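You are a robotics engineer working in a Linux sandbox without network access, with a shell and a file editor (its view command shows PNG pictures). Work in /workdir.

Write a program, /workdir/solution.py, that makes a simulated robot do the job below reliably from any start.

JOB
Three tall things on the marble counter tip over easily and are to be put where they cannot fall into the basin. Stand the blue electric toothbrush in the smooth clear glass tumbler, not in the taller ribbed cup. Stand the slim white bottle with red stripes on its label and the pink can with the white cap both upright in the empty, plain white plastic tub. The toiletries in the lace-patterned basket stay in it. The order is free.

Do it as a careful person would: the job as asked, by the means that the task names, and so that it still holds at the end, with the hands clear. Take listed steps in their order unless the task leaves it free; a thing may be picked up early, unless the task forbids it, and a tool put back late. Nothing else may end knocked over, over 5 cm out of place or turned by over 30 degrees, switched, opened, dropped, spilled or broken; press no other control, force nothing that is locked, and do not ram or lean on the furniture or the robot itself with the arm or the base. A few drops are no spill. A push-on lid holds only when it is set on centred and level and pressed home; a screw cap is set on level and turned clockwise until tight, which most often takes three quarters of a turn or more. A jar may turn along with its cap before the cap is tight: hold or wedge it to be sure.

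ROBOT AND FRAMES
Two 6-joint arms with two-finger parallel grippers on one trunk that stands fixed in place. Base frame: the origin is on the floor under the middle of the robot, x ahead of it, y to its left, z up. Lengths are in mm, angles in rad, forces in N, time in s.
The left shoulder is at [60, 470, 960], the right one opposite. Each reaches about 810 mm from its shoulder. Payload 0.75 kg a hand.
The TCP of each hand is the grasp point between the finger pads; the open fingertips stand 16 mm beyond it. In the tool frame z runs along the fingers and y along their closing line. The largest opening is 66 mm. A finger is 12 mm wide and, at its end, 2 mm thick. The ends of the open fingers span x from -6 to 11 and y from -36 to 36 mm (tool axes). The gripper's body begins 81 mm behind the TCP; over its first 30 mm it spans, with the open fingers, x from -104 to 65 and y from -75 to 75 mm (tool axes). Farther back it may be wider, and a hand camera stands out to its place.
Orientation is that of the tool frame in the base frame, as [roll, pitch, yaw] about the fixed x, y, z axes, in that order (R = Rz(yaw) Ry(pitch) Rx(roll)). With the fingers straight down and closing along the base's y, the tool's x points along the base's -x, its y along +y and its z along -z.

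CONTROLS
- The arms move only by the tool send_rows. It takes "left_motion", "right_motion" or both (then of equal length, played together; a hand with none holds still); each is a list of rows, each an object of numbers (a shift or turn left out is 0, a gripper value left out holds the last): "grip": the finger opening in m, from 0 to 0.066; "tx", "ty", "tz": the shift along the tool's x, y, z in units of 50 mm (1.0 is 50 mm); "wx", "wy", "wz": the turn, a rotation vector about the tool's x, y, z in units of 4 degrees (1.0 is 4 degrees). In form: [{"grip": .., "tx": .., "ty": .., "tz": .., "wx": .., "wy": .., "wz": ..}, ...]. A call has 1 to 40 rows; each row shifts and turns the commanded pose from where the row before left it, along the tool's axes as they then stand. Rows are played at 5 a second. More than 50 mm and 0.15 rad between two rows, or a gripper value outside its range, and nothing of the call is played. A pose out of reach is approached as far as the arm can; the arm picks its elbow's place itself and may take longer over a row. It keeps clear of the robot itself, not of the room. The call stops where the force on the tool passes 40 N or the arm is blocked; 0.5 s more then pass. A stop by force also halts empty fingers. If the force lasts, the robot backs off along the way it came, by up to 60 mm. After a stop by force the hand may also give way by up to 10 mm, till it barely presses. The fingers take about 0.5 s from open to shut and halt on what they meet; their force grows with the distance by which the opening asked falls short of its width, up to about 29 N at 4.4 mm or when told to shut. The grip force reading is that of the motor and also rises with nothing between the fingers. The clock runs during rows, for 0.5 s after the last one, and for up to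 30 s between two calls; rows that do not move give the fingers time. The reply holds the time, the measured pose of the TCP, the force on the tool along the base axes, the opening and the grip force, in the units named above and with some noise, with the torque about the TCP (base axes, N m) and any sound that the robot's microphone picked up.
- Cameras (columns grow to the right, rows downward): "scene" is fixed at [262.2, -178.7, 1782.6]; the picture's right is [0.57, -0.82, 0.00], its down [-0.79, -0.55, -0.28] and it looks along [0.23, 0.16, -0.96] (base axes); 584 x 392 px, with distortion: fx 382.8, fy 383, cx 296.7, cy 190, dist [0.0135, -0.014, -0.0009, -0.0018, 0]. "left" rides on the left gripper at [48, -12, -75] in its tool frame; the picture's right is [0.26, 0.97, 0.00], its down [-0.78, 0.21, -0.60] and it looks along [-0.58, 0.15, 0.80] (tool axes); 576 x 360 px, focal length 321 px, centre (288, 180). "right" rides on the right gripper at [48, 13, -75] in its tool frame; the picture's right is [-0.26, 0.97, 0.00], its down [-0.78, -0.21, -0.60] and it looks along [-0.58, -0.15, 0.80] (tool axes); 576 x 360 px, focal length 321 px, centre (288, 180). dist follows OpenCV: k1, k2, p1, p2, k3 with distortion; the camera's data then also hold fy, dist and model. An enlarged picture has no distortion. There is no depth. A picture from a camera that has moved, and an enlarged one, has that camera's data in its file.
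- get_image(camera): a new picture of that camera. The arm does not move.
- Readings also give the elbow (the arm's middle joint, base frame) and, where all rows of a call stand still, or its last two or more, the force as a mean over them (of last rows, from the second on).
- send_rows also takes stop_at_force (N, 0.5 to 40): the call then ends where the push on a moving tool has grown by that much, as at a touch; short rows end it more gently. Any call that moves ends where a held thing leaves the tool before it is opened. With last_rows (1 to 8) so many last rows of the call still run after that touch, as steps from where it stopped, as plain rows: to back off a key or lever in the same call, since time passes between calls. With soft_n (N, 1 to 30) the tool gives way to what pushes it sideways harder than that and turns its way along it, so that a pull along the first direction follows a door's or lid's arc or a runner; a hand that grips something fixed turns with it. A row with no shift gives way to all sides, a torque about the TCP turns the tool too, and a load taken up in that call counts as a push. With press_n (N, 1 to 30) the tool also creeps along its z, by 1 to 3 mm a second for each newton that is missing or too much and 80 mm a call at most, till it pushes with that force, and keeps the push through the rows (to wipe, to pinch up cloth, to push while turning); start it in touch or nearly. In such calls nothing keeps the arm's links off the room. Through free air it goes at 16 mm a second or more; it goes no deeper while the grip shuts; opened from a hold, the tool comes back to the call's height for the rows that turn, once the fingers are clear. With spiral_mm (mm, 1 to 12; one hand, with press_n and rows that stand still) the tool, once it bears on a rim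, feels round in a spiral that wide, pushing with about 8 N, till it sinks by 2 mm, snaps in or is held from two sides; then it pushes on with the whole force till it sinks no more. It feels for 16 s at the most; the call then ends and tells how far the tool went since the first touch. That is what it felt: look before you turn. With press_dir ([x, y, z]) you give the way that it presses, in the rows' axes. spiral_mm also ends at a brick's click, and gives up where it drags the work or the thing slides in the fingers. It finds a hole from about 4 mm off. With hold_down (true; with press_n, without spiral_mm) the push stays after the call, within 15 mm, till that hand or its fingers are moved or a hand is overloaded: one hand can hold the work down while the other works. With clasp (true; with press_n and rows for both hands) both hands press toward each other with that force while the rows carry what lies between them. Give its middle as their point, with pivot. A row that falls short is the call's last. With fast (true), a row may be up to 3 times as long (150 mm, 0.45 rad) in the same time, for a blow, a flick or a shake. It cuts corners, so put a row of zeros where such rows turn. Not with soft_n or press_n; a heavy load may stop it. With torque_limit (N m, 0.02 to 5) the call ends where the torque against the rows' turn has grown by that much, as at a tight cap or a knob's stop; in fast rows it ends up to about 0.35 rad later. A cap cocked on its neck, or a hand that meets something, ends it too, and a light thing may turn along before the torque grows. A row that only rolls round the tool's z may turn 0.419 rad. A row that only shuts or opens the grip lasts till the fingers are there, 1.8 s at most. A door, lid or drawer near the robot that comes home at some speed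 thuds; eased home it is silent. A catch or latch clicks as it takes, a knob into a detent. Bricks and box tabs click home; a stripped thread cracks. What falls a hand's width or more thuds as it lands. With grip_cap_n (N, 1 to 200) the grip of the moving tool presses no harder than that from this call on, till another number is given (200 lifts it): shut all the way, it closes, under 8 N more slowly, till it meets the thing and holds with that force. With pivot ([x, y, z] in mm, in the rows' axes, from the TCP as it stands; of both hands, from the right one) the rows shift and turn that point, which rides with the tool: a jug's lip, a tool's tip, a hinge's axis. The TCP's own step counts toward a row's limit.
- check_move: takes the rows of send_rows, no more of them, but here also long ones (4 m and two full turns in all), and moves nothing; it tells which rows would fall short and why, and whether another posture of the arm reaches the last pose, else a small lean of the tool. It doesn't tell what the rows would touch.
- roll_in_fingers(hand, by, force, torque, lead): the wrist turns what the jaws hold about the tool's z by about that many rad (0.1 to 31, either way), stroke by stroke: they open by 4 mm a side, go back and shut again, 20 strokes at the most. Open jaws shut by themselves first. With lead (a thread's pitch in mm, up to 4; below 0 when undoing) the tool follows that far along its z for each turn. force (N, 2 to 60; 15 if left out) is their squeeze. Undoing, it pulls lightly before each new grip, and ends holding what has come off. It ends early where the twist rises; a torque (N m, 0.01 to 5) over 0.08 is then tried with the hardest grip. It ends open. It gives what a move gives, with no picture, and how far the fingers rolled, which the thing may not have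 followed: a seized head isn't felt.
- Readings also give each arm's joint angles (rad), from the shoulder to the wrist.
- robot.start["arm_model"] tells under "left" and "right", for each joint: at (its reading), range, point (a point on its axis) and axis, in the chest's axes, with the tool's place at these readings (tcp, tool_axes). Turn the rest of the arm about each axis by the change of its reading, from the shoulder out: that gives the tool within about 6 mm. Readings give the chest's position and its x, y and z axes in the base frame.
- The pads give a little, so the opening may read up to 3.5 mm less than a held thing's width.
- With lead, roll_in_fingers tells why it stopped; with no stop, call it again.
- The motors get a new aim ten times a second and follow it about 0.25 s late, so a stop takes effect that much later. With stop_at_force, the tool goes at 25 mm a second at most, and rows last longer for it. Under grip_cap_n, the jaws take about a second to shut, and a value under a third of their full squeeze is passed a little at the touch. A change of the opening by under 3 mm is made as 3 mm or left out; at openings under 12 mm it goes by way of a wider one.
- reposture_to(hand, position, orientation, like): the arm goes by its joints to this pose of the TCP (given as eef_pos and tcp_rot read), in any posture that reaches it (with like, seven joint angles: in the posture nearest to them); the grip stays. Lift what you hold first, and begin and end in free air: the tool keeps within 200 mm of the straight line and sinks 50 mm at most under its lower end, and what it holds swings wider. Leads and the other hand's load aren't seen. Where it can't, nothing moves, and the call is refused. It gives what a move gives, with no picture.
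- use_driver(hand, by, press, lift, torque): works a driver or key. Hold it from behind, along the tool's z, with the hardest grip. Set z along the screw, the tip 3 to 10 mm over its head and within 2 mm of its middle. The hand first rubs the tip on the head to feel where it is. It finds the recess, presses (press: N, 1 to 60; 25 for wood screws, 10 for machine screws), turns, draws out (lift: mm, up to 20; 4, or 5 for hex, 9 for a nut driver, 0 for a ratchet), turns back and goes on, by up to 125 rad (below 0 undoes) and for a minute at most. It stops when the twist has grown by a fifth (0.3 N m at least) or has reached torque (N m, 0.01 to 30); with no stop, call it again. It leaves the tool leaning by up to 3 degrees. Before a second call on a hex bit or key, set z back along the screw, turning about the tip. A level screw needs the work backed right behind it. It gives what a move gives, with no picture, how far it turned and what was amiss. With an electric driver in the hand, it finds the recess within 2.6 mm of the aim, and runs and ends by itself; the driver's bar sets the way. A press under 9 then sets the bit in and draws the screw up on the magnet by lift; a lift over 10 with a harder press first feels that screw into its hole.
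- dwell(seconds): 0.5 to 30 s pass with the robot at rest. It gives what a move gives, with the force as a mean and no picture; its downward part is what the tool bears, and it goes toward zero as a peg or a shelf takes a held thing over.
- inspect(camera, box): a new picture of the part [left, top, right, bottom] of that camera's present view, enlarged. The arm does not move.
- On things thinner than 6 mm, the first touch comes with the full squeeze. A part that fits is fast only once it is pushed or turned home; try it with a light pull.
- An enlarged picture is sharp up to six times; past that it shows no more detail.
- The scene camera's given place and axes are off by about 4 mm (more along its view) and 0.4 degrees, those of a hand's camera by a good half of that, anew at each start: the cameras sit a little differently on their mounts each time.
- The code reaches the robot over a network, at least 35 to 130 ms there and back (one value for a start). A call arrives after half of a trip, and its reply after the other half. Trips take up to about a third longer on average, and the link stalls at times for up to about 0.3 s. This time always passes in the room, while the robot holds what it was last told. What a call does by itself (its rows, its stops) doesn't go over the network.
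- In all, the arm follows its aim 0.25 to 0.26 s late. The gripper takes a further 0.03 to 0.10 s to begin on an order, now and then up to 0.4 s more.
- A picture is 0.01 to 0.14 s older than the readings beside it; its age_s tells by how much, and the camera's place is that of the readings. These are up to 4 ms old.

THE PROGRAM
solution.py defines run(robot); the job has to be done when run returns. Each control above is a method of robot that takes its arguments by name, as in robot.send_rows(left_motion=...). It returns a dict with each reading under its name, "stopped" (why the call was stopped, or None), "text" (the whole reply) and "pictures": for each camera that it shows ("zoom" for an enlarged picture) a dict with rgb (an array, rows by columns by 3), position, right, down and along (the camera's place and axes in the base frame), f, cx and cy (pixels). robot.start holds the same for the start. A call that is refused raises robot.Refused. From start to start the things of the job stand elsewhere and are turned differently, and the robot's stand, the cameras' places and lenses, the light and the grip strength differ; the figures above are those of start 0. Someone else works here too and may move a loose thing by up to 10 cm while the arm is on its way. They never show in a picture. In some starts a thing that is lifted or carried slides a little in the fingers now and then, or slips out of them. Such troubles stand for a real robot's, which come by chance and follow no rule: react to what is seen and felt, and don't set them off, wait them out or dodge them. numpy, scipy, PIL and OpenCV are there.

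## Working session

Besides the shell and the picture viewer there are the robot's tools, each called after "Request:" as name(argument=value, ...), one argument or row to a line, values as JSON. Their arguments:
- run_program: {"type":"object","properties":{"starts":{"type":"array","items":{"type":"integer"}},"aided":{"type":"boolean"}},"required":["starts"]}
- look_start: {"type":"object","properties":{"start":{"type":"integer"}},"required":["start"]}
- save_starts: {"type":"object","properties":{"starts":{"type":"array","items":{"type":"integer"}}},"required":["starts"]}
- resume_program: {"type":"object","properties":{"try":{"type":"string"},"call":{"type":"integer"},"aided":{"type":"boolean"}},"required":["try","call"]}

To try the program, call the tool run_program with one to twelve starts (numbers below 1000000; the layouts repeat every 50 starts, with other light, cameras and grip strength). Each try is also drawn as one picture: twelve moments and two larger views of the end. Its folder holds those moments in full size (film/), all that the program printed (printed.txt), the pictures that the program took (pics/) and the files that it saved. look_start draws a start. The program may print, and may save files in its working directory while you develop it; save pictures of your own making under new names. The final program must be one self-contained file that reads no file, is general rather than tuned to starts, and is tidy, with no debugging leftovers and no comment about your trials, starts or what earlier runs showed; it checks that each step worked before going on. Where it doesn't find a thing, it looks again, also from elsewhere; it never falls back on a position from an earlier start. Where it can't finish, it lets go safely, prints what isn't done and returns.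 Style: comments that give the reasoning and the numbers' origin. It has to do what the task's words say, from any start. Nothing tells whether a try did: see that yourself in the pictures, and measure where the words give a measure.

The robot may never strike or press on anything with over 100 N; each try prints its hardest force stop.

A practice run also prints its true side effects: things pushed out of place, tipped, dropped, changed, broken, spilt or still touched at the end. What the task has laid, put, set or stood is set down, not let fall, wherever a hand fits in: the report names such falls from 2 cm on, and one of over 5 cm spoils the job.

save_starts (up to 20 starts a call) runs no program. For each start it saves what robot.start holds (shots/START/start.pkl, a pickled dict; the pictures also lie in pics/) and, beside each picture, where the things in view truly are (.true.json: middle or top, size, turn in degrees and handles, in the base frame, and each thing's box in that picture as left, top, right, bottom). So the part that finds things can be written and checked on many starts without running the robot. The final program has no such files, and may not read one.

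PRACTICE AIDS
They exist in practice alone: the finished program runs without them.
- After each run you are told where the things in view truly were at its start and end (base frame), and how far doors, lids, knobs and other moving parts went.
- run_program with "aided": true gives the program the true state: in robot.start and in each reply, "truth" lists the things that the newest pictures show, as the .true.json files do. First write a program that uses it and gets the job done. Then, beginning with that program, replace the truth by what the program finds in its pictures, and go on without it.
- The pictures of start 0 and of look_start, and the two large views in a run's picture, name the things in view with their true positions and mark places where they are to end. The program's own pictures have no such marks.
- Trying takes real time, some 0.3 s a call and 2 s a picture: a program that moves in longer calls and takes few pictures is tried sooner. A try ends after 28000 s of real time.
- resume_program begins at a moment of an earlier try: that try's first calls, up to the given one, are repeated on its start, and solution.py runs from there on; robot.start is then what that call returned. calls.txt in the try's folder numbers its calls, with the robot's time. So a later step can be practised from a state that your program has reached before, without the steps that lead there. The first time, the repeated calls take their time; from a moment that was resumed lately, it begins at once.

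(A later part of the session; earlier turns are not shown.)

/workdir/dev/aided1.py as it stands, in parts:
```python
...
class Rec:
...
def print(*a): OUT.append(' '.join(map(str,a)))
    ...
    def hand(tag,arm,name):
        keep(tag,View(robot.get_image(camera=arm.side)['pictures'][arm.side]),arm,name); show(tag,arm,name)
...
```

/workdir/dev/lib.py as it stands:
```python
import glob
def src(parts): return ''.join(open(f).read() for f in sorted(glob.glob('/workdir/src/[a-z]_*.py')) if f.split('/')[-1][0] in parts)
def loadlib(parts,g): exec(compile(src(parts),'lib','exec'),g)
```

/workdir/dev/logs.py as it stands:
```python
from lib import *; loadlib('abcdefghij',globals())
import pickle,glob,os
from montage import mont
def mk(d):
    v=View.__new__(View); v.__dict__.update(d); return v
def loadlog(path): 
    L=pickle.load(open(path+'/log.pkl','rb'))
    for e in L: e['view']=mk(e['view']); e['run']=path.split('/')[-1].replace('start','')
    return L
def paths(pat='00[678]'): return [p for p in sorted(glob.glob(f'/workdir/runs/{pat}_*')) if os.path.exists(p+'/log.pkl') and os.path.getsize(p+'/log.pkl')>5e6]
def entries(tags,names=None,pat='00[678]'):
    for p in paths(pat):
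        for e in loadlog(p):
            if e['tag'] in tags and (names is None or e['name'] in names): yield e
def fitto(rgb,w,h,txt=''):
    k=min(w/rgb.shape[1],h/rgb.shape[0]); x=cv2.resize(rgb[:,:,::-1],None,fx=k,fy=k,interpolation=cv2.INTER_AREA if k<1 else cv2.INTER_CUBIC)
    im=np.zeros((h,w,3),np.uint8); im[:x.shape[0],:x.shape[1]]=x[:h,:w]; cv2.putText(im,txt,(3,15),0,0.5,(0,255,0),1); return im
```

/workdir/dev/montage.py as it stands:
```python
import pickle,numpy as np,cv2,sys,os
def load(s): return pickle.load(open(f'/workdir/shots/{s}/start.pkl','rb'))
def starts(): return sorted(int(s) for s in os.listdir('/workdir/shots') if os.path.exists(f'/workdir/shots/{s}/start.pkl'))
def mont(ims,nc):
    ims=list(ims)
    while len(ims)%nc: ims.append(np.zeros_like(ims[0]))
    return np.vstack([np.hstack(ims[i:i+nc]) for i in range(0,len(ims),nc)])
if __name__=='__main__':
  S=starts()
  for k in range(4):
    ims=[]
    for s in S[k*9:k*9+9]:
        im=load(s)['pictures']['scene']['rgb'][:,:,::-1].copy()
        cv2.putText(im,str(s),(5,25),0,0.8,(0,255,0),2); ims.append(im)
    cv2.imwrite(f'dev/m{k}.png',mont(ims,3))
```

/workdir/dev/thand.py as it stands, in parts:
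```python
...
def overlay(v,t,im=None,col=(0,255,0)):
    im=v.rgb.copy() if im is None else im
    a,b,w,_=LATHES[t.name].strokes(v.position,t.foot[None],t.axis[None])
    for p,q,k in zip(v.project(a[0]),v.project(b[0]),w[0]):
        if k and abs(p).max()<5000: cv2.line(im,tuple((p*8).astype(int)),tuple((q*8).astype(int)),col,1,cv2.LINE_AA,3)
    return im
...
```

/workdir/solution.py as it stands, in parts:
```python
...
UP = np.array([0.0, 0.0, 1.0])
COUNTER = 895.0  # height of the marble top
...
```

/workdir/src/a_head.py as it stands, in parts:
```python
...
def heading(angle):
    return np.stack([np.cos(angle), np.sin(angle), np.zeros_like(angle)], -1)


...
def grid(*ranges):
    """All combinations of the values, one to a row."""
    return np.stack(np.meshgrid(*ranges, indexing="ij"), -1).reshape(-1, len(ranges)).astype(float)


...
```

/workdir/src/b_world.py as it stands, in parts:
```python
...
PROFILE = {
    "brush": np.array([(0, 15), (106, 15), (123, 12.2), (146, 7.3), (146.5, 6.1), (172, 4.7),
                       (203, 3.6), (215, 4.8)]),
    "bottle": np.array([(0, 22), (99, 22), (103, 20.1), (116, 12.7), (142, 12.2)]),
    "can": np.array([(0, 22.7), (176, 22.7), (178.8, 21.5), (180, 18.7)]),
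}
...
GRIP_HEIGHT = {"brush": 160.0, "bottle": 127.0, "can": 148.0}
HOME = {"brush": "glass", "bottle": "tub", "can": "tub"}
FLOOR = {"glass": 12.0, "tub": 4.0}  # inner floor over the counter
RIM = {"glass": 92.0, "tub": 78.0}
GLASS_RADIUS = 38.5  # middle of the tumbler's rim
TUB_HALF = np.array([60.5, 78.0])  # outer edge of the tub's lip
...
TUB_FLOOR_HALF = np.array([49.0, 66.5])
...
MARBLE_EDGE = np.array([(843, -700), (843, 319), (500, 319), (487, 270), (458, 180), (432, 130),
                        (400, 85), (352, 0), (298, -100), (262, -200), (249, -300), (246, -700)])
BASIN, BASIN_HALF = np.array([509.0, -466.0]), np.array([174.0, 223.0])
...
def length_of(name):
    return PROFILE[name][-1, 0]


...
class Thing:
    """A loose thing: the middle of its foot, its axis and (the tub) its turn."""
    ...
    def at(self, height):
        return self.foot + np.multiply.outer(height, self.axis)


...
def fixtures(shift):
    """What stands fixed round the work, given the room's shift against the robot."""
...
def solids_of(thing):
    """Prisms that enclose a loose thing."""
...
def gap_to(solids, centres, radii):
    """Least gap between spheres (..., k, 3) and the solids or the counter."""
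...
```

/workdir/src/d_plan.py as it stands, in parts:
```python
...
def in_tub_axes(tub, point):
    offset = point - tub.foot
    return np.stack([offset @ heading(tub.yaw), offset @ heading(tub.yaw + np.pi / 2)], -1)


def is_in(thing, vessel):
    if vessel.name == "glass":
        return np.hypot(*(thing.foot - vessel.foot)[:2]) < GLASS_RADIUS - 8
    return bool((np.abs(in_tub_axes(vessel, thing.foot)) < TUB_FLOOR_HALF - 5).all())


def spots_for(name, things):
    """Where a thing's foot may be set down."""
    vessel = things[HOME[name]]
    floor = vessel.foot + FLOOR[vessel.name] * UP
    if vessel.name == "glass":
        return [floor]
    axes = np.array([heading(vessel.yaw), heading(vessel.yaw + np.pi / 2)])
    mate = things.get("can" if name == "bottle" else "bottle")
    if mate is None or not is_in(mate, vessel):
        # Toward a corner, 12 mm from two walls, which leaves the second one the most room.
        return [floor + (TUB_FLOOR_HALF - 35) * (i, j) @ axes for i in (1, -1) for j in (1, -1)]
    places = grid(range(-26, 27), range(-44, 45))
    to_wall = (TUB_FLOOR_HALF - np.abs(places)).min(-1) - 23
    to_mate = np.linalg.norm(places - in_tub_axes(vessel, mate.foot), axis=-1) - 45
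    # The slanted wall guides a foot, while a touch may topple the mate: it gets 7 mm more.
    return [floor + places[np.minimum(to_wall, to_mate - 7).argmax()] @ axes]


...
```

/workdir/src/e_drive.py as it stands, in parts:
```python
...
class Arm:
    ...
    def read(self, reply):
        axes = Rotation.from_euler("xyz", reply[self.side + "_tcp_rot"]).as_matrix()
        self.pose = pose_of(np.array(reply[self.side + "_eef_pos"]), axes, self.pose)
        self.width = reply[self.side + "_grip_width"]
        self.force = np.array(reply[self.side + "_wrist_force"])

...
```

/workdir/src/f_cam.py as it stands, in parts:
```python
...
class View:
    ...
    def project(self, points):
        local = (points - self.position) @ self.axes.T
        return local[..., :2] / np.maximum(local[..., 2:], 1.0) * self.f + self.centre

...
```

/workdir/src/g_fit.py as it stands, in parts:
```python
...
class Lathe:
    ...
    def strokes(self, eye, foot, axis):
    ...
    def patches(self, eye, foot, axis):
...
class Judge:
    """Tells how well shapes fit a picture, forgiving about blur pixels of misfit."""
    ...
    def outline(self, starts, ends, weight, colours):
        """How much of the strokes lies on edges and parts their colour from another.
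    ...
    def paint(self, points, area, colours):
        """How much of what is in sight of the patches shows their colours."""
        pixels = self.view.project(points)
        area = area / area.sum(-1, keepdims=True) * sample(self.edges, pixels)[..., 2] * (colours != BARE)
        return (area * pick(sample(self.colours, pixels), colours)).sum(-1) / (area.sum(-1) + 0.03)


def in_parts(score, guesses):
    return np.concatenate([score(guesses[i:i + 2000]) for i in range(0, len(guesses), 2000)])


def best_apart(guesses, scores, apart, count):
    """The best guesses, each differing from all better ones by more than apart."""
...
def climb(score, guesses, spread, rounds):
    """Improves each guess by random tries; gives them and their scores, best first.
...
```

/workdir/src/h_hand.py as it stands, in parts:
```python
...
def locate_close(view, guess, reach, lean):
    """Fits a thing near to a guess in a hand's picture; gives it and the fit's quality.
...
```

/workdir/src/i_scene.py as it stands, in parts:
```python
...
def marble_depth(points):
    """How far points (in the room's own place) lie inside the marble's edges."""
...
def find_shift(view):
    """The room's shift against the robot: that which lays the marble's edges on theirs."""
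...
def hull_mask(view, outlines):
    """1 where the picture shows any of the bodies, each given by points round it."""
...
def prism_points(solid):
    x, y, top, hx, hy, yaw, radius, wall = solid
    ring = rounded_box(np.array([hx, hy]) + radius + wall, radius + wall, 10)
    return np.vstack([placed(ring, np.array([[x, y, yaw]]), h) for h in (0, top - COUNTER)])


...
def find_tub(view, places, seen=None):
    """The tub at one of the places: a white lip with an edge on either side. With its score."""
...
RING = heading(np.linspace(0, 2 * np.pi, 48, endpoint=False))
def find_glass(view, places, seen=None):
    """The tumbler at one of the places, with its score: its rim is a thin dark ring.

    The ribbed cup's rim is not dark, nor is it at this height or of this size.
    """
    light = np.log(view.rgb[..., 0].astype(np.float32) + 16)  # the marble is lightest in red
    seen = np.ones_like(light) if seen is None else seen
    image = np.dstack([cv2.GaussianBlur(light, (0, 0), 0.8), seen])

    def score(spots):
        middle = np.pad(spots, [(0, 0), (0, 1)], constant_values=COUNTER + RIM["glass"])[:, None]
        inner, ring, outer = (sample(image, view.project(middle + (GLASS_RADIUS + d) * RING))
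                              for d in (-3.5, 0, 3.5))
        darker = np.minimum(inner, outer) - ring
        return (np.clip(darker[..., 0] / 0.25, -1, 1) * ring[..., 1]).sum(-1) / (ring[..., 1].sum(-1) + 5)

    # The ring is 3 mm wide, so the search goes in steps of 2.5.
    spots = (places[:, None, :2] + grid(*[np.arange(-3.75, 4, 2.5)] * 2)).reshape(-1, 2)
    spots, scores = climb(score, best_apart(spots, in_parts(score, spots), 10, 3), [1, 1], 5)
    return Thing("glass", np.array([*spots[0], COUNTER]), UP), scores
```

```bash
cd /workdir; sed -i 's/UP), scores$/UP), scores[0]/' src/i_scene.py; cat >> src/i_scene.py <<'E'


def behind_tub(tub, eye, points):
    """Whether the tub's wall is in the way: the sight line crosses it once below the lip."""
    share = np.maximum(COUNTER + RIM["tub"] - points[..., 2:], 0) / (eye[2] - points[..., 2:])
    inside, over = ((np.abs(in_tub_axes(tub, p)) < TUB_HALF).all(-1)
                    for p in (points, points + share * (eye - points)))
    return inside != over


def footing(spots, vessels):
    """The points under the spots on which a thing would stand: counter or vessel's floor."""
    feet = np.pad(spots, [(0, 0), (0, 1)], constant_values=COUNTER)
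    for vessel in vessels.values():
        feet[:, 2] += FLOOR[vessel.name] * is_in(feet, vessel)
    return feet


def shape_scorer(view, name, place, blur, white, vessels, seen=None):
    """A function that scores guesses at a tall thing; place turns them into foot and axis."""
    judge, lathe, eye = Judge(view, blur, white, seen), LATHES[name], view.position

    def score(guesses):
        foot, axis = place(guesses)
        starts, ends, weight, colours = lathe.strokes(eye, foot, axis)
        points, area, paints = lathe.patches(eye, foot, axis)
        if "tub" in vessels:
            weight = weight * ~behind_tub(vessels["tub"], eye, starts)
            area = area * ~behind_tub(vessels["tub"], eye, points) + 1e-9
        return judge.outline(starts, ends, weight, colours)[0] + PW * judge.paint(points, area, paints)
    return score


def find_standing(view, name, places, white, vessels, seen=None):
    """The likeliest places of an upright thing, and their scores, best first."""
    def place(spots):
        return footing(spots, vessels), np.tile(UP, (len(spots), 1))

    mm = view.f / np.linalg.norm(view.position - places.mean(0))
    spots = (places[:, None, :2] + grid([-2.5, 2.5], [-2.5, 2.5])).reshape(-1, 2)
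    rough = shape_scorer(view, name, place, 2.5 * mm, white, vessels, seen)
    spots = best_apart(spots, in_parts(rough, spots), 20, 8)
    spots, scores = climb(shape_scorer(view, name, place, 0.8, white, vessels, seen), spots, [2.5, 2.5], 6)
    return [Thing(name, foot, UP) for foot in footing(spots, vessels)], scores
PW=0.5
E
python - <<'E'
p='/workdir/src/d_plan.py'; s=open(p).read()
s=s.replace('''def is_in(thing, vessel):
    if vessel.name == "glass":
        return np.hypot(*(thing.foot - vessel.foot)[:2]) < GLASS_RADIUS - 8
    return bool((np.abs(in_tub_axes(vessel, thing.foot)) < TUB_FLOOR_HALF - 5).all())
''','''def is_in(foot, vessel):
    if vessel.name == "glass":
        return np.linalg.norm((foot - vessel.foot)[..., :2], axis=-1) < GLASS_RADIUS - 5
    return (np.abs(in_tub_axes(vessel, foot)) < TUB_FLOOR_HALF - 5).all(-1)
''').replace("not is_in(mate, vessel)","not is_in(mate.foot, vessel)")
open(p,'w').write(s)
E
cd dev; cat > t3.py <<'E'
from logs import *
import time,sys,logs
E=[e for e in pickle.load(open('/tmp/scene.pkl','rb')) if e['tag']=='survey']
for a in sys.argv[1:]: exec(a,logs.__dict__)
last=None
for e in E:
    v=mk(e['view']); t0=time.time()
    if e['run']!=last:
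        sh=find_shift(v); room=fixtures(sh)
        P=grid(np.arange(250,840,10),np.arange(-450,450,10),[COUNTER]); P=P[(marble_depth(P-[*sh,0])>0)&(gap_to(room[3:],P[:,None]+30*UP,0)>10)]
        V={'tub':find_tub(v,P)[0],'glass':find_glass(v,P)[0]}
    last=e['run']; t1=time.time()
    Q=grid(np.arange(230,860,4),np.arange(-600,500,4),[COUNTER]); 
    edge=np.column_stack([MARBLE_EDGE+sh,np.full(len(MARBLE_EDGE),COUNTER)])
    m=np.zeros(v.rgb.shape[:2],np.float32); cv2.fillPoly(m,[v.project(edge).astype(np.int32)],1)
    m*=1-hull_mask(v,[prism_points(s) for s in [*room[3:],*solids_of(V['tub'])]]+[RING*[*BASIN_HALF,0]+[*(BASIN+sh),COUNTER]])
    white=logs.__dict__.get('W0',0.4)+(1-logs.__dict__.get('W0',0.4))*m
    out=e['run'].ljust(7)
    for n in PROFILE:
        ts,q=find_standing(v,n,P,white,V); T=e['truth'][n]; off=V['tub'].foot[:2]-e['truth']['tub']['centre'][:2]
        d=np.array([t.foot[:2]-T['centre'][:2]-off for t in ts]); r=np.hypot(*d.T); good=r<15
        i=good.argmax()
        out+=f" | {n[:3]}{'*' if T['foot_top_z'][0]>897 else ' '}{T['tilt']:2d} "+('%.2f %.2f %3.0f%3.0f'%(q[i],q[~good].max(),*d[i]) if good.any() else '---- %.2f       '%q[0])+('!' if not good[0] else ' ')
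    print(out,'%.1f'%(time.time()-t1),flush=True)
E
python t3.py
```

```text
006_0   | bru  0 0.76 0.74   1  2  | bot  0 0.90 0.54   1  0  | can  0 1.06 0.38  -1  1  1.4
006_0   | bru  0 0.76 0.74   1  2  | bot* 0 0.38 0.53   8  6! | can  0 1.05 0.30  -1  1  1.5
006_0   | bru  0 0.75 0.74   1  2  | bot* 0 0.38 0.42   8  6! | can* 0 0.57 0.28   1  1  1.4
006_0   | bru* 0 0.95 0.75   0  2  | bot* 0 0.38 0.42   8  6! | can* 0 0.57 0.28   1  1  1.5
007_1   | bru  0 0.69 0.36  -0 -1  | bot  0 0.90 0.58  -2 -1  | can  0 1.00 0.43  -1 -1  1.3
007_1   | bru  0 0.69 0.36  -0 -1  | bot* 0 ---- 0.58       ! | can  0 1.00 0.37  -1 -1  1.4
007_1   | bru  0 0.70 0.36  -0 -1  | bot* 0 ---- 0.58       ! | can* 0 0.68 0.39  -1 -2  1.4
007_1   | bru* 0 0.76 0.40  -0  0  | bot* 0 ---- 0.58       ! | can* 0 0.68 0.39  -1 -3  1.4
007_18  | bru  0 0.85 0.50  -2 -2  | bot  0 0.80 0.79  -1  1  | can  0 0.73 0.55  -2 -4  1.3
007_18  | bru  0 0.83 0.53  -2 -2  | bot* 0 0.55 0.79  -2 -1! | can  0 0.73 0.55  -2 -4  1.4
007_18  | bru  0 0.84 0.54  -2 -2  | bot* 0 0.55 0.79  -2 -1! | can  0 0.74 0.55  -2 -5  1.4
007_18  | bru  0 0.84 0.54  -2 -2  | bot* 0 0.55 0.79  -2 -1! | can* 0 0.78 0.53  -3 -4  1.4
007_18  | bru* 0 0.95 0.66  -2 -1  | bot* 0 0.55 0.79  -2 -1! | can* 0 0.78 0.51  -3 -4  1.4
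007_3   | bru  0 0.52 0.34  -0  0  | bot  0 0.83 0.72  -2 -1  | can  0 0.96 0.46  -2 -0  1.4
007_3   | bru  0 0.51 0.34  -1 -0  | bot* 0 ---- 0.72       ! | can  0 0.96 0.37  -2 -0  1.4
007_3   | bru  0 0.51 0.38  -0 -0  | bot* 0 ---- 0.67       ! | can* 0 0.53 0.37  -1 -1  1.5
007_3   | bru* 0 0.50 0.33  -1  2  | bot* 0 ---- 0.67       ! | can* 0 0.53 0.42  -1 -0  1.5
007_4   | bru  0 0.89 0.59  -5 -0  | bot  0 0.88 0.65  -2  3  | can  0 1.03 0.82  -2 -1  1.4
007_4   | bru* 0 0.71 0.54  -4 -1  | bot  0 0.88 0.58  -3  4  | can  0 1.03 0.82  -2 -1  1.5
007_4   | bru* 0 0.71 0.54  -4 -1  | bot* 0 ---- 0.59       ! | can  0 1.04 0.41  -2 -1  1.4
007_4   | bru* 0 0.71 0.55  -4 -1  | bot* 0 ---- 0.58       ! | can* 0 0.61 0.50  -4  1  1.4
007_5   | bru  0 0.80 0.43  -2  1  | bot  0 0.83 0.69  -3  6  | can  0 1.00 0.38  -2  2  1.3
007_5   | bru  0 0.80 0.43  -2  1  | bot* 0 ---- 0.58       ! | can  0 1.00 0.32  -2  2  1.3
007_5   | bru  0 0.78 0.42  -2  1  | bot* 0 ---- 0.55       ! | can* 0 0.73 0.46  -3  1  1.3
007_5   | bru* 0 0.81 0.36  -1  2  | bot* 0 ---- 0.55       ! | can* 0 0.73 0.46  -3  1  1.4
007_6   | bru  0 0.72 0.47   2 -2  | bot  0 0.87 0.55  -1 -2  | can  0 0.97 0.45   1 -1  1.3
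007_6   | bru  0 0.71 0.47   2 -2  | bot* 0 0.40 0.54   9  3! | can  0 0.97 0.33   1 -1  1.4
007_6   | bru  0 0.71 0.47   2 -2  | bot* 0 0.40 0.56   9  3! | can  0 1.01 0.33   1 -2  1.4
007_6   | bru  0 0.71 0.47   1 -2  | bot* 0 0.41 0.42   8  3! | can* 0 0.64 0.33  -0 -3  1.4
007_6   | bru* 0 0.90 0.47   2 -2  | bot* 0 0.41 0.38   8  3  | can* 0 0.64 0.32  -0 -3  1.5
008_10  | bru  0 0.44 0.43  -4  0  | bot  0 0.89 0.62   1  4  | can  0 0.99 0.46   1  4  1.2
008_10  | bru  0 0.45 0.44  -4  0  | bot  0 0.89 0.55   1  4  | can* 0 0.42 0.47   2  2! 1.4
008_10  | bru* 0 0.67 0.44   2  3  | bot  0 0.89 0.53   1  4  | can* 0 0.41 0.47   2  2! 1.3
008_10  | bru* 0 0.67 0.44   2  3  | bot* 0 0.44 0.43   1  3  | can* 0 0.44 0.37   2  2  1.3
008_11  | bru  0 0.31 0.40  -6  7! | bot  0 0.84 0.81  -1  4  | can  0 1.02 0.46  -3  1  1.3
008_11  | bru  0 0.30 0.39  -6  7! | bot* 0 ---- 0.81       ! | can  0 1.02 0.42  -3  1  1.3
008_11  | bru  0 0.31 0.39  -6  7! | bot* 0 ---- 0.68       ! | can* 0 0.51 0.42  -2  2  1.3
008_11  | bru* 0 0.50 0.40  -7 -1  | bot* 0 ---- 0.67       ! | can* 0 0.51 0.42  -2  2  1.3
008_12  | bru  0 0.97 0.39  -1  1  | bot  0 0.94 0.59  -0  5  | can  0 0.96 0.42  -1  2  1.3
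008_12  | bru* 0 0.92 0.61   0  1  | bot  0 0.94 0.59  -0  5  | can  0 0.96 0.42  -0  2  1.3
008_12  | bru* 0 0.92 0.61   0  1  | bot  0 0.94 0.49  -0  5  | can* 0 0.81 0.42  -1  1  1.3
008_12  | bru* 0 0.92 0.61   0  1  | bot* 0 0.38 0.43   7 -1! | can* 0 0.79 0.31  -1  1  1.4
008_13  | bru  0 0.62 0.45   1 -2  | bot  0 0.90 0.63   2 -2  | can  0 1.02 0.44   1 -2  1.3
008_13  | bru* 0 0.73 0.45   3 -2  | bot  0 0.91 0.63   2 -1  | can  0 1.03 0.43   1 -2  1.4
008_13  | bru* 0 0.73 0.45   3 -2  | bot  0 0.91 0.48   2 -2  | can* 0 0.55 0.44   2 -2  1.4
008_13  | bru* 0 0.73 0.45   3 -2  | bot* 0 0.42 0.47   2 -1! | can* 0 0.56 0.38   1 -2  1.4
008_14  | bru  0 0.57 0.47  -3  1  | bot  0 0.93 0.52  -0 -0  | can  0 1.09 0.47  -3 -0  1.3
008_14  | bru  0 0.57 0.49  -3  5  | bot* 0 0.39 0.53   8 12! | can  0 1.10 0.46  -3  4  1.5
008_14  | bru  0 0.57 0.47  -3  5  | bot* 0 0.39 0.45   8 12! | can* 0 0.64 0.36  -2  4  1.5
008_14  | bru* 0 0.84 0.50  -1  5  | bot* 0 ---- 0.40       ! | can* 0 0.63 0.36  -2  4  1.5
008_15  | bru  0 1.06 0.47   2 -2  | bot  0 0.95 0.63  -1 -1  | can  0 0.82 0.43  -1 -3  1.3
008_15  | bru* 0 0.90 0.62   1 -2  | bot  0 0.96 0.63  -1 -1  | can  0 0.83 0.43  -1 -3  1.4
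008_15  | bru* 0 0.90 0.62   1 -2  | bot* 0 0.39 0.50  -0 -2! | can  0 0.83 0.36  -1 -3  1.5
008_15  | bru* 0 0.90 0.62   1 -2  | bot* 0 0.36 0.38   2 -0! | can* 0 0.65 0.31  -1 -4  1.4
008_17  | bru  0 0.68 0.38  -2 -2  | bot  0 0.91 0.65  -3  1  | can  0 0.96 0.44  -3 -1  1.3
008_17  | bru* 0 0.73 0.36  -2 -1  | bot  0 0.90 0.66  -3  1  | can  0 0.97 0.43  -3 -1  1.4
008_17  | bru* 0 0.73 0.35  -2 -1  | bot  0 0.88 0.58  -3  1  | can* 0 0.70 0.45  -2 -1  1.4
008_17  | bru* 0 0.73 0.36  -2 -1  | bot* 0 ---- 0.58       ! | can* 0 0.75 0.45  -2 -1  1.4
008_2   | bru  0 0.60 0.32  -2 -2  | bot  0 0.83 0.76  -3 -1  | can  0 0.95 0.41  -2 -2  1.3
008_2   | bru* 0 0.77 0.26  -2 -2  | bot  0 0.83 0.75  -3 -1  | can  0 0.95 0.40  -2 -2  1.4
008_2   | bru* 0 0.77 0.26  -2 -2  | bot* 0 ---- 0.77       ! | can  0 0.93 0.39  -2 -2  1.4
008_2   | bru* 0 0.77 0.26  -2  2  | bot* 0 ---- 0.77       ! | can* 0 0.63 0.39  -1  1  1.4
008_7   | bru  0 0.68 0.76  -2 -1! | bot  0 0.91 0.56  -1 -2  | can  0 0.95 0.42  -2 -2  1.4
008_7   | bru* 0 0.91 0.76  -2 -2  | bot  0 0.91 0.56  -1 -2  | can  0 0.96 0.42  -2 -2  1.4
008_7   | bru* 0 0.91 0.76  -2 -2  | bot  0 0.91 0.50  -1 -2  | can* 0 0.52 0.39  -2 -2  1.4
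008_7   | bru* 0 0.91 0.76  -2 -2  | bot* 0 0.41 0.50  -2 -1! | can* 0 0.52 0.33  -2 -2  1.4
008_8   | bru  0 0.46 0.43  -1 -9  | bot  0 0.81 0.62   3 -1  | can  0 0.97 0.39   1 -5  1.3
008_8   | bru  0 0.46 0.44   5-12  | bot  0 0.82 0.60   9 -4  | can* 0 0.68 0.38   7 -6  1.4
008_8   | bru* 0 0.58 0.43   7 -7  | bot  0 0.81 0.48   9 -4  | can* 0 0.68 0.40   7 -6  1.4
008_8   | bru* 0 0.58 0.43   7 -7  | bot  0 0.83 0.48   9 -4  | can* 0 0.68 0.40   7 -6  1.4
008_8   | bru* 0 0.58 0.43   7 -7  | bot* 0 0.41 0.47   7 -6! | can* 0 0.69 0.39   7 -6  1.4
008_9   | bru  0 0.93 0.61  -1 -2  | bot  0 0.91 0.70  -2 -1  | can  0 0.81 0.48  -4 -3  1.3
008_9   | bru  0 0.92 0.61  -1 -2  | bot* 0 0.61 0.44  -2 -1  | can  0 0.81 0.53  -4 -3  1.4
008_9   | bru  0 0.92 0.54  -1 -2  | bot* 0 0.60 0.44  -2 -1  | can  0 0.80 0.49  -4 -2  1.4
008_9   | bru  0 0.93 0.53  -1 -3  | bot* 0 ---- 0.44       ! | can* 0 0.88 0.42  -2 -4  1.5
008_9   | bru* 0 0.96 0.68  -2 -2  | bot* 0 ---- 0.42       ! | can* 0 0.87 0.43  -2 -4  1.5
```

```bash
cd /workdir/dev; cat > t2.py <<'E'
from thand import *
E=[e for e in pickle.load(open('/tmp/scene.pkl','rb')) if e['tag']=='survey']
def crop(v,t,half=75,k=3,line=True):
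    c=v.project(t.at(length_of(t.name)/2)).round()
    big=mk({'position':v.position,'axes':v.axes,'rgb':cv2.resize(cv2.getRectSubPix(v.rgb,(2*half+1,2*half+1),tuple(c)),None,fx=k,fy=k,interpolation=cv2.INTER_CUBIC),'f':v.f*k,'centre':(v.centre-c+half+.5)*k-.5})
    return overlay(big,t) if line else big.rgb
if __name__=='__main__':
  R={}
  for e in E: R.setdefault(e['run'],[]).append(e)
  ims=[];ims2=[]
  for r,L in R.items():
    e=L[-1]; v=mk(e['view']); T=e['truth']['tub']; c=v.project(np.array([*T['centre'][:2],985.]))
    ims.append(fitto(cv2.getRectSubPix(v.rgb,(270,270),tuple(c)),255,255,r))
    e=L[0]; v=mk(e['view']); T=e['truth']['brush']; c=v.project(np.array([*T['centre'][:2],1000.]))
    ims2.append(fitto(cv2.getRectSubPix(v.rgb,(150,150),tuple(c)),255,255,r))
  cv2.imwrite('m0.png',mont(ims,6)); cv2.imwrite('m1.png',mont(ims2,6))
E
python t2.py
```

```text
(no output)
```

View /workdir/dev/m0.png

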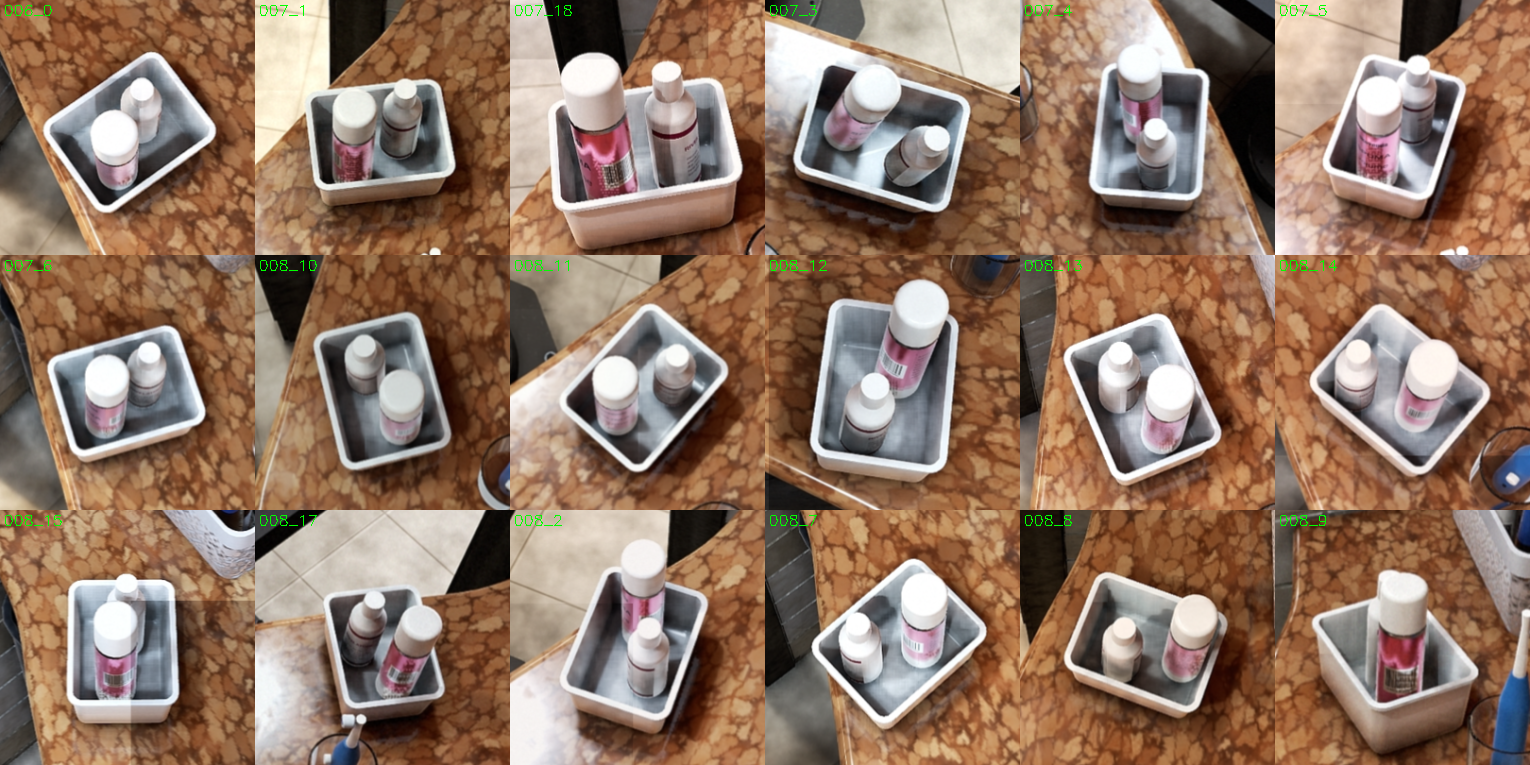

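View /workdir/dev/m1.png

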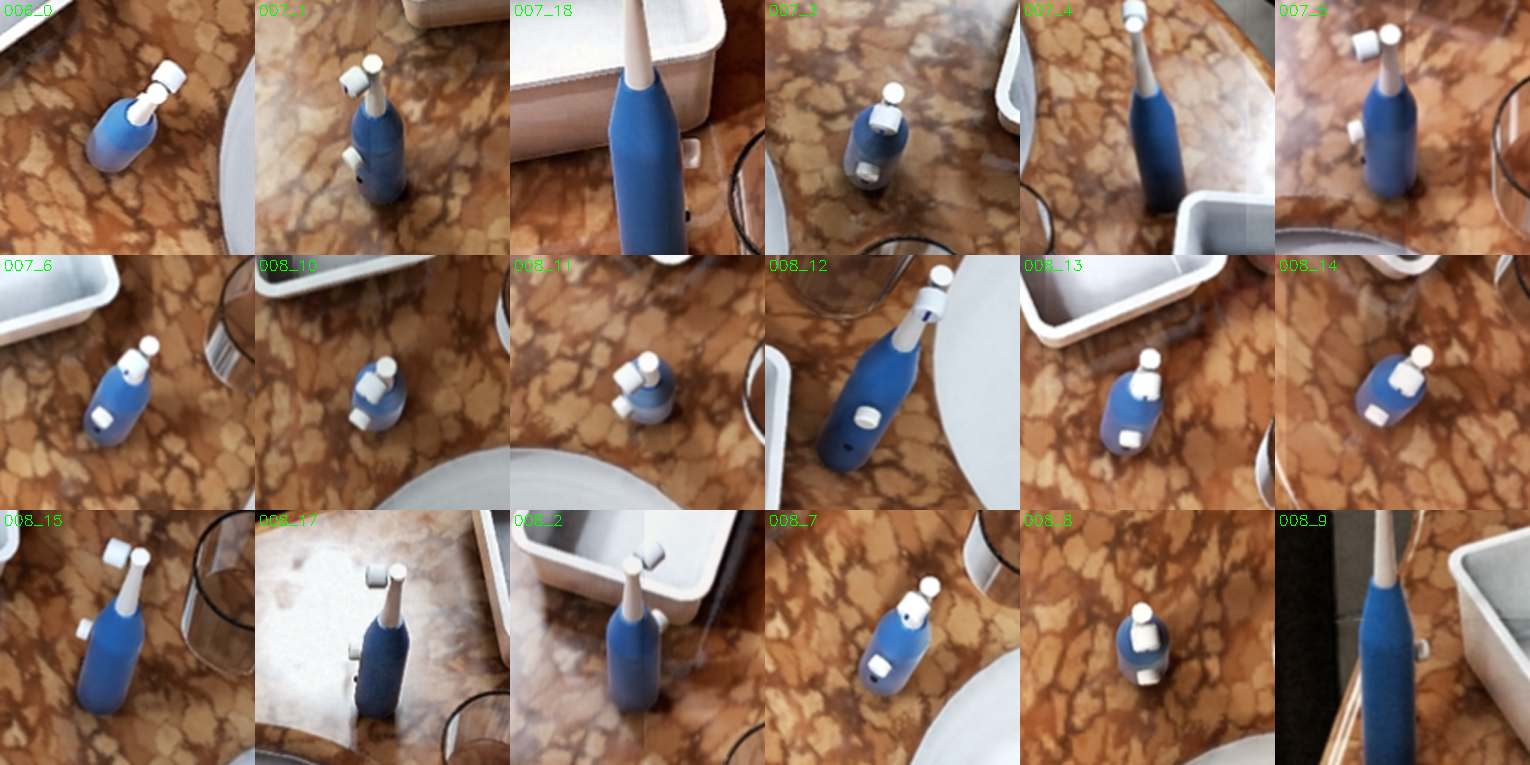

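```bash
cd /workdir/dev; cat > toff.py <<'E'
from thand import *
A=pickle.load(open('/tmp/hand.pkl','rb')); rows=[]; cur={}
for e in A:
    n=e['name']; v=mk(e['view']); P=e['poses'][e['side']]; T=e['truth'][n]; G=GRIP_HEIGHT[n]
    if e['tag'] in('mid','back'):
        g=Thing(n,np.array([*T['centre'][:2],T['foot_top_z'][0]]),UP)
        t,q=locate_close(v,g,(33,24,25),0.12); y=P[3]; B=np.array([heading(y),heading(y+np.pi/2),UP])
        cur[e['tag']]=(t.at(G)-g.at(G),B,np.degrees(B@t.axis)[:2],q,P)
        if e['tag']=='back' and T['tilt']<2:
            (a,Ba,la,qa,Pa),(b,Bb,lb,qb,Pb)=cur['mid'],cur['back']
            rows.append([*(Bb@(b-a)),*(Bb@b-Ba@a),*(lb-la),np.degrees(Pb[3]-Pa[3]),qb,*(Ba@a),*la])
            print(e['run'].ljust(7),n.ljust(6),e['side'][0],np.round(rows[-1]).astype(int)[:9],'%.2f'%qb,np.round(rows[-1]).astype(int)[10:])
R=np.array(rows); print(np.sqrt((R**2).mean(0)).round(1)); print(R.mean(0).round(1))
E
python toff.py
```

```text
006_0   bottle l [ -4   0   2  -1  -1   2   2   1 -23] 0.43 [-5 -7  1 -1 -2]
006_0   can    r [-3  2  6 -3  2  6 -2  0 -8] 0.53 [ 0  1 -1  0  0]
006_0   brush  r [ 0  0  1  0  0  1  0  0 -8] 0.55 [ 1  0 -3  1  0]
007_1   bottle l [ -3  -1   1   0  -1   1  -1   0 -22] 0.33 [-1 -9  5  2 -1]
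007_1   can    r [ 1  1  7  1  1  7 -2 -1  0] 0.58 [-2  9 -1 -1  2]
007_1   brush  r [ 6  0 -3  6 -1 -3  0  1 -8] 0.59 [-3  6 -7  0  1]
007_18  bottle l [  1  -3   1  -3  -1   1   0   1 -46] 0.36 [ 5  3 -3  0 -3]
007_18  can    r [-3  1  2 -3  1  2 -3  0  0] 0.61 [ 3  3 -3  0  3]
007_18  brush  r [-3  0  1 -3  0  1  0  0 -8] 0.58 [ 2  2 -2 -1  3]
007_3   bottle l [ -6  -3   1   4  -5   1   0  -1 -30] 0.36 [ -8 -17   8   0   0]
007_3   can    r [ 1  2  2  1  0  2  1  0 22] 0.60 [ 5  2  1 -2  3]
007_3   brush  r [ 1  0 -2  0  1 -2 -1  0 -8] 0.51 [ 4  8 -9  2  1]
007_4   brush  r [-2  0  2 -2  0  2  1  0 -8] 0.54 [-1 -2 -2  1  0]
007_4   bottle l [ -5  -1  -3  -1  -2  -3   0   0 -60] 0.33 [-3 -3  0  1 -4]
007_4   can    r [-3  0 -2 -4  0 -2  0  0  7] 0.62 [-2 -3 -3 -1  1]
007_5   bottle l [ -8  -1   0  -1  -8   0   0   0 -30] 0.35 [-16 -10  -4   1   0]
007_5   can    r [-2  1  1  4  3  1 -1  0 23] 0.53 [-9 13  5 -2  1]
007_5   brush  r [ 3  0  1  3 -1  1  3  0 -1] 0.58 [-8  4  1 -2  3]
007_6   bottle l [  0   0   0   3  -2   0  -1  -2 -77] 0.37 [-3 -1  7  0  0]
007_6   can    r [ -2  -6   4  -6  -4   4  -2   0 -32] 0.55 [ 5  5 -5  1 -1]
007_6   brush  r [-14  -1   2 -15   1   2  -2  -1  -8] 0.70 [20 -1 -2  0  0]
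008_10  can    r [-1 -1  0 -1 -1  0 -1  1  0] 0.62 [  6 -11  -8   0  -1]
008_10  brush  r [-3  1  1 -3  1  1 -1  0 -1] 0.64 [ 2 -7  3  0 -1]
008_10  bottle l [ -1  -3   2  -3  -3   2   0   1 -61] 0.41 [  1   3 -10   1  -1]
008_11  bottle l [ -2   0   1  -2  -1   1   1   1 -45] 0.43 [-1  0 -2 -1  0]
008_11  can    r [ 0  0  4  0  0  4 -1 -1  0] 0.60 [ 0  3 -2 -1  1]
008_11  brush  r [ 0  2 -2  0  2 -2  1  0  0] 0.52 [-2  4 -2  0  0]
008_12  brush  r [ 6  1  1  5  0  1  1  0 -7] 0.64 [-6  9 -3 -1 -1]
008_12  can    r [-1  2 -3 -1  1 -3  2  0  0] 0.55 [-5 10 -1 -1 -1]
008_12  bottle l [  5  -1   2   1  -3   2  -3   0 -30] 0.31 [-2  8 -8  3  1]
008_13  brush  r [ -3   1   0  -4   1   0   0   0 -15] 0.61 [ 0  4 -5  0  1]
008_13  can    l [-2  2 -1 -1  2 -1  1  0  8] 0.65 [-1  2 -1 -2  1]
008_13  bottle l [ -1  -1   1  -2   0   1   0   0 -37] 0.41 [ 2  2 -1  2  1]
008_14  bottle l [ -2   0   1   4  -2   1  -2  -1 -15] 0.33 [-11 -22   7   0  -1]
008_14  can    r [-5  1 -7  2 -2 -7 -2 -2 29] 0.49 [  1  15 -15   2   3]
008_14  brush  r [ 4  0 -3  2  0 -3 -2  0 -7] 0.61 [  1  12 -18   1   1]
008_15  brush  r [  3  -1   0   2  -1   0  -1   0 -10] 0.82 [-1  4  2 -2 -1]
008_15  bottle l [ -1   1  -5   4   1  -5   3  -1 -38] 0.31 [-2 -7 12 -2  2]
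008_15  can    r [-2  0 -2 -1  1 -2  1  0 15] 0.69 [-3  4  2 -3  0]
008_17  brush  r [-1  0 -2  1  0 -2 -1  0 -7] 0.71 [ -2 -14 -11   0   0]
008_17  can    r [-2 -1 -3  0 -2 -3  1  1 -8] 0.63 [ -3 -16  -9  -1  -2]
008_17  bottle l [  4   1  -1  -1   3  -1  -1  -1 -14] 0.34 [  8  19 -10   2   4]
008_2   brush  r [ 11   1  -3  12   0  -3  -1   0 -16] 0.55 [-4 -3  5  1  0]
008_2   bottle l [ -7   0  -3   2   0  -3   0  -1 -30] 0.36 [ -4 -17   5  -1   4]
008_2   can    l [ -4  -2  -2   3  -3  -2  -1  -1 -22] 0.56 [ -7 -17   3  -1   4]
008_7   brush  r [-3  0  1  0 -1  1 -1  0 -8] 0.62 [ -8 -20  16  -3  -4]
008_7   can    l [ 1 -1  5  1 -1  5 -1  1  0] 0.58 [ -3 -15   1  -1  -3]
008_7   bottle l [ 1 -1  9  1 -1  9 -2  1  1] 0.39 [ -3 -11   0   0  -3]
008_8   can    r [ -7  25  -2  -7  21  -2   2  -2 -22] 0.63 [-10   1  -3  -1   4]
008_8   brush  r [ 1  2  3  0  0  3  0  0 -7] 0.64 [-18  14  -1  -1   1]
008_8   bottle l [  0   2   0  -6   4   0   0   0 -37] 0.41 [ 7  8 -3  2 -1]
008_9   bottle l [ -1   0  -4  -1   1  -4   1   0 -23] 0.44 [ 2 -1  1 -1 -4]
008_9   can    r [-13   8  -6  -5  -1  -6   0  -2  30] 0.60 [ 13  19 -13   2   5]
008_9   brush  r [  7   2  -1   3   3  -1  -1   0 -22] 0.69 [  5  10 -18   2   3]
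[ 4.5  3.8  3.   3.8  3.5  3.   1.4  0.8 25.1  0.5  6.3  9.8  6.9  1.3
  2.1]
[ -1.3   0.6   0.   -0.3   0.1   0.   -0.3  -0.2 -13.4   0.5  -1.1  -0.1
  -1.9  -0.1   0.3]
```

```bash
cd /workdir/dev; cat > t4.py <<'E'
from logs import *
E=[e for e in pickle.load(open('/tmp/scene.pkl','rb')) if e['tag']=='hover_scene']
for n,f in(('brush','m0.png'),('can','m1.png'),('bottle','m2.png')):
    ims=[]
    for e in E:
        if e['name']!=n: continue
        v=mk(e['view']); T=e['truth'][HOME[n]]; c=v.project(np.array([*T['centre'][:2],1030.])); k=v.f/np.linalg.norm(v.position-[*T['centre'][:2],1030.])
        ims.append(fitto(cv2.getRectSubPix(v.rgb,(int(270*k),int(270*k)),tuple(c)),255,255,e['run']))
    cv2.imwrite(f,mont(ims[:18],6))
E
python t4.py
```

```text
(no output)
```

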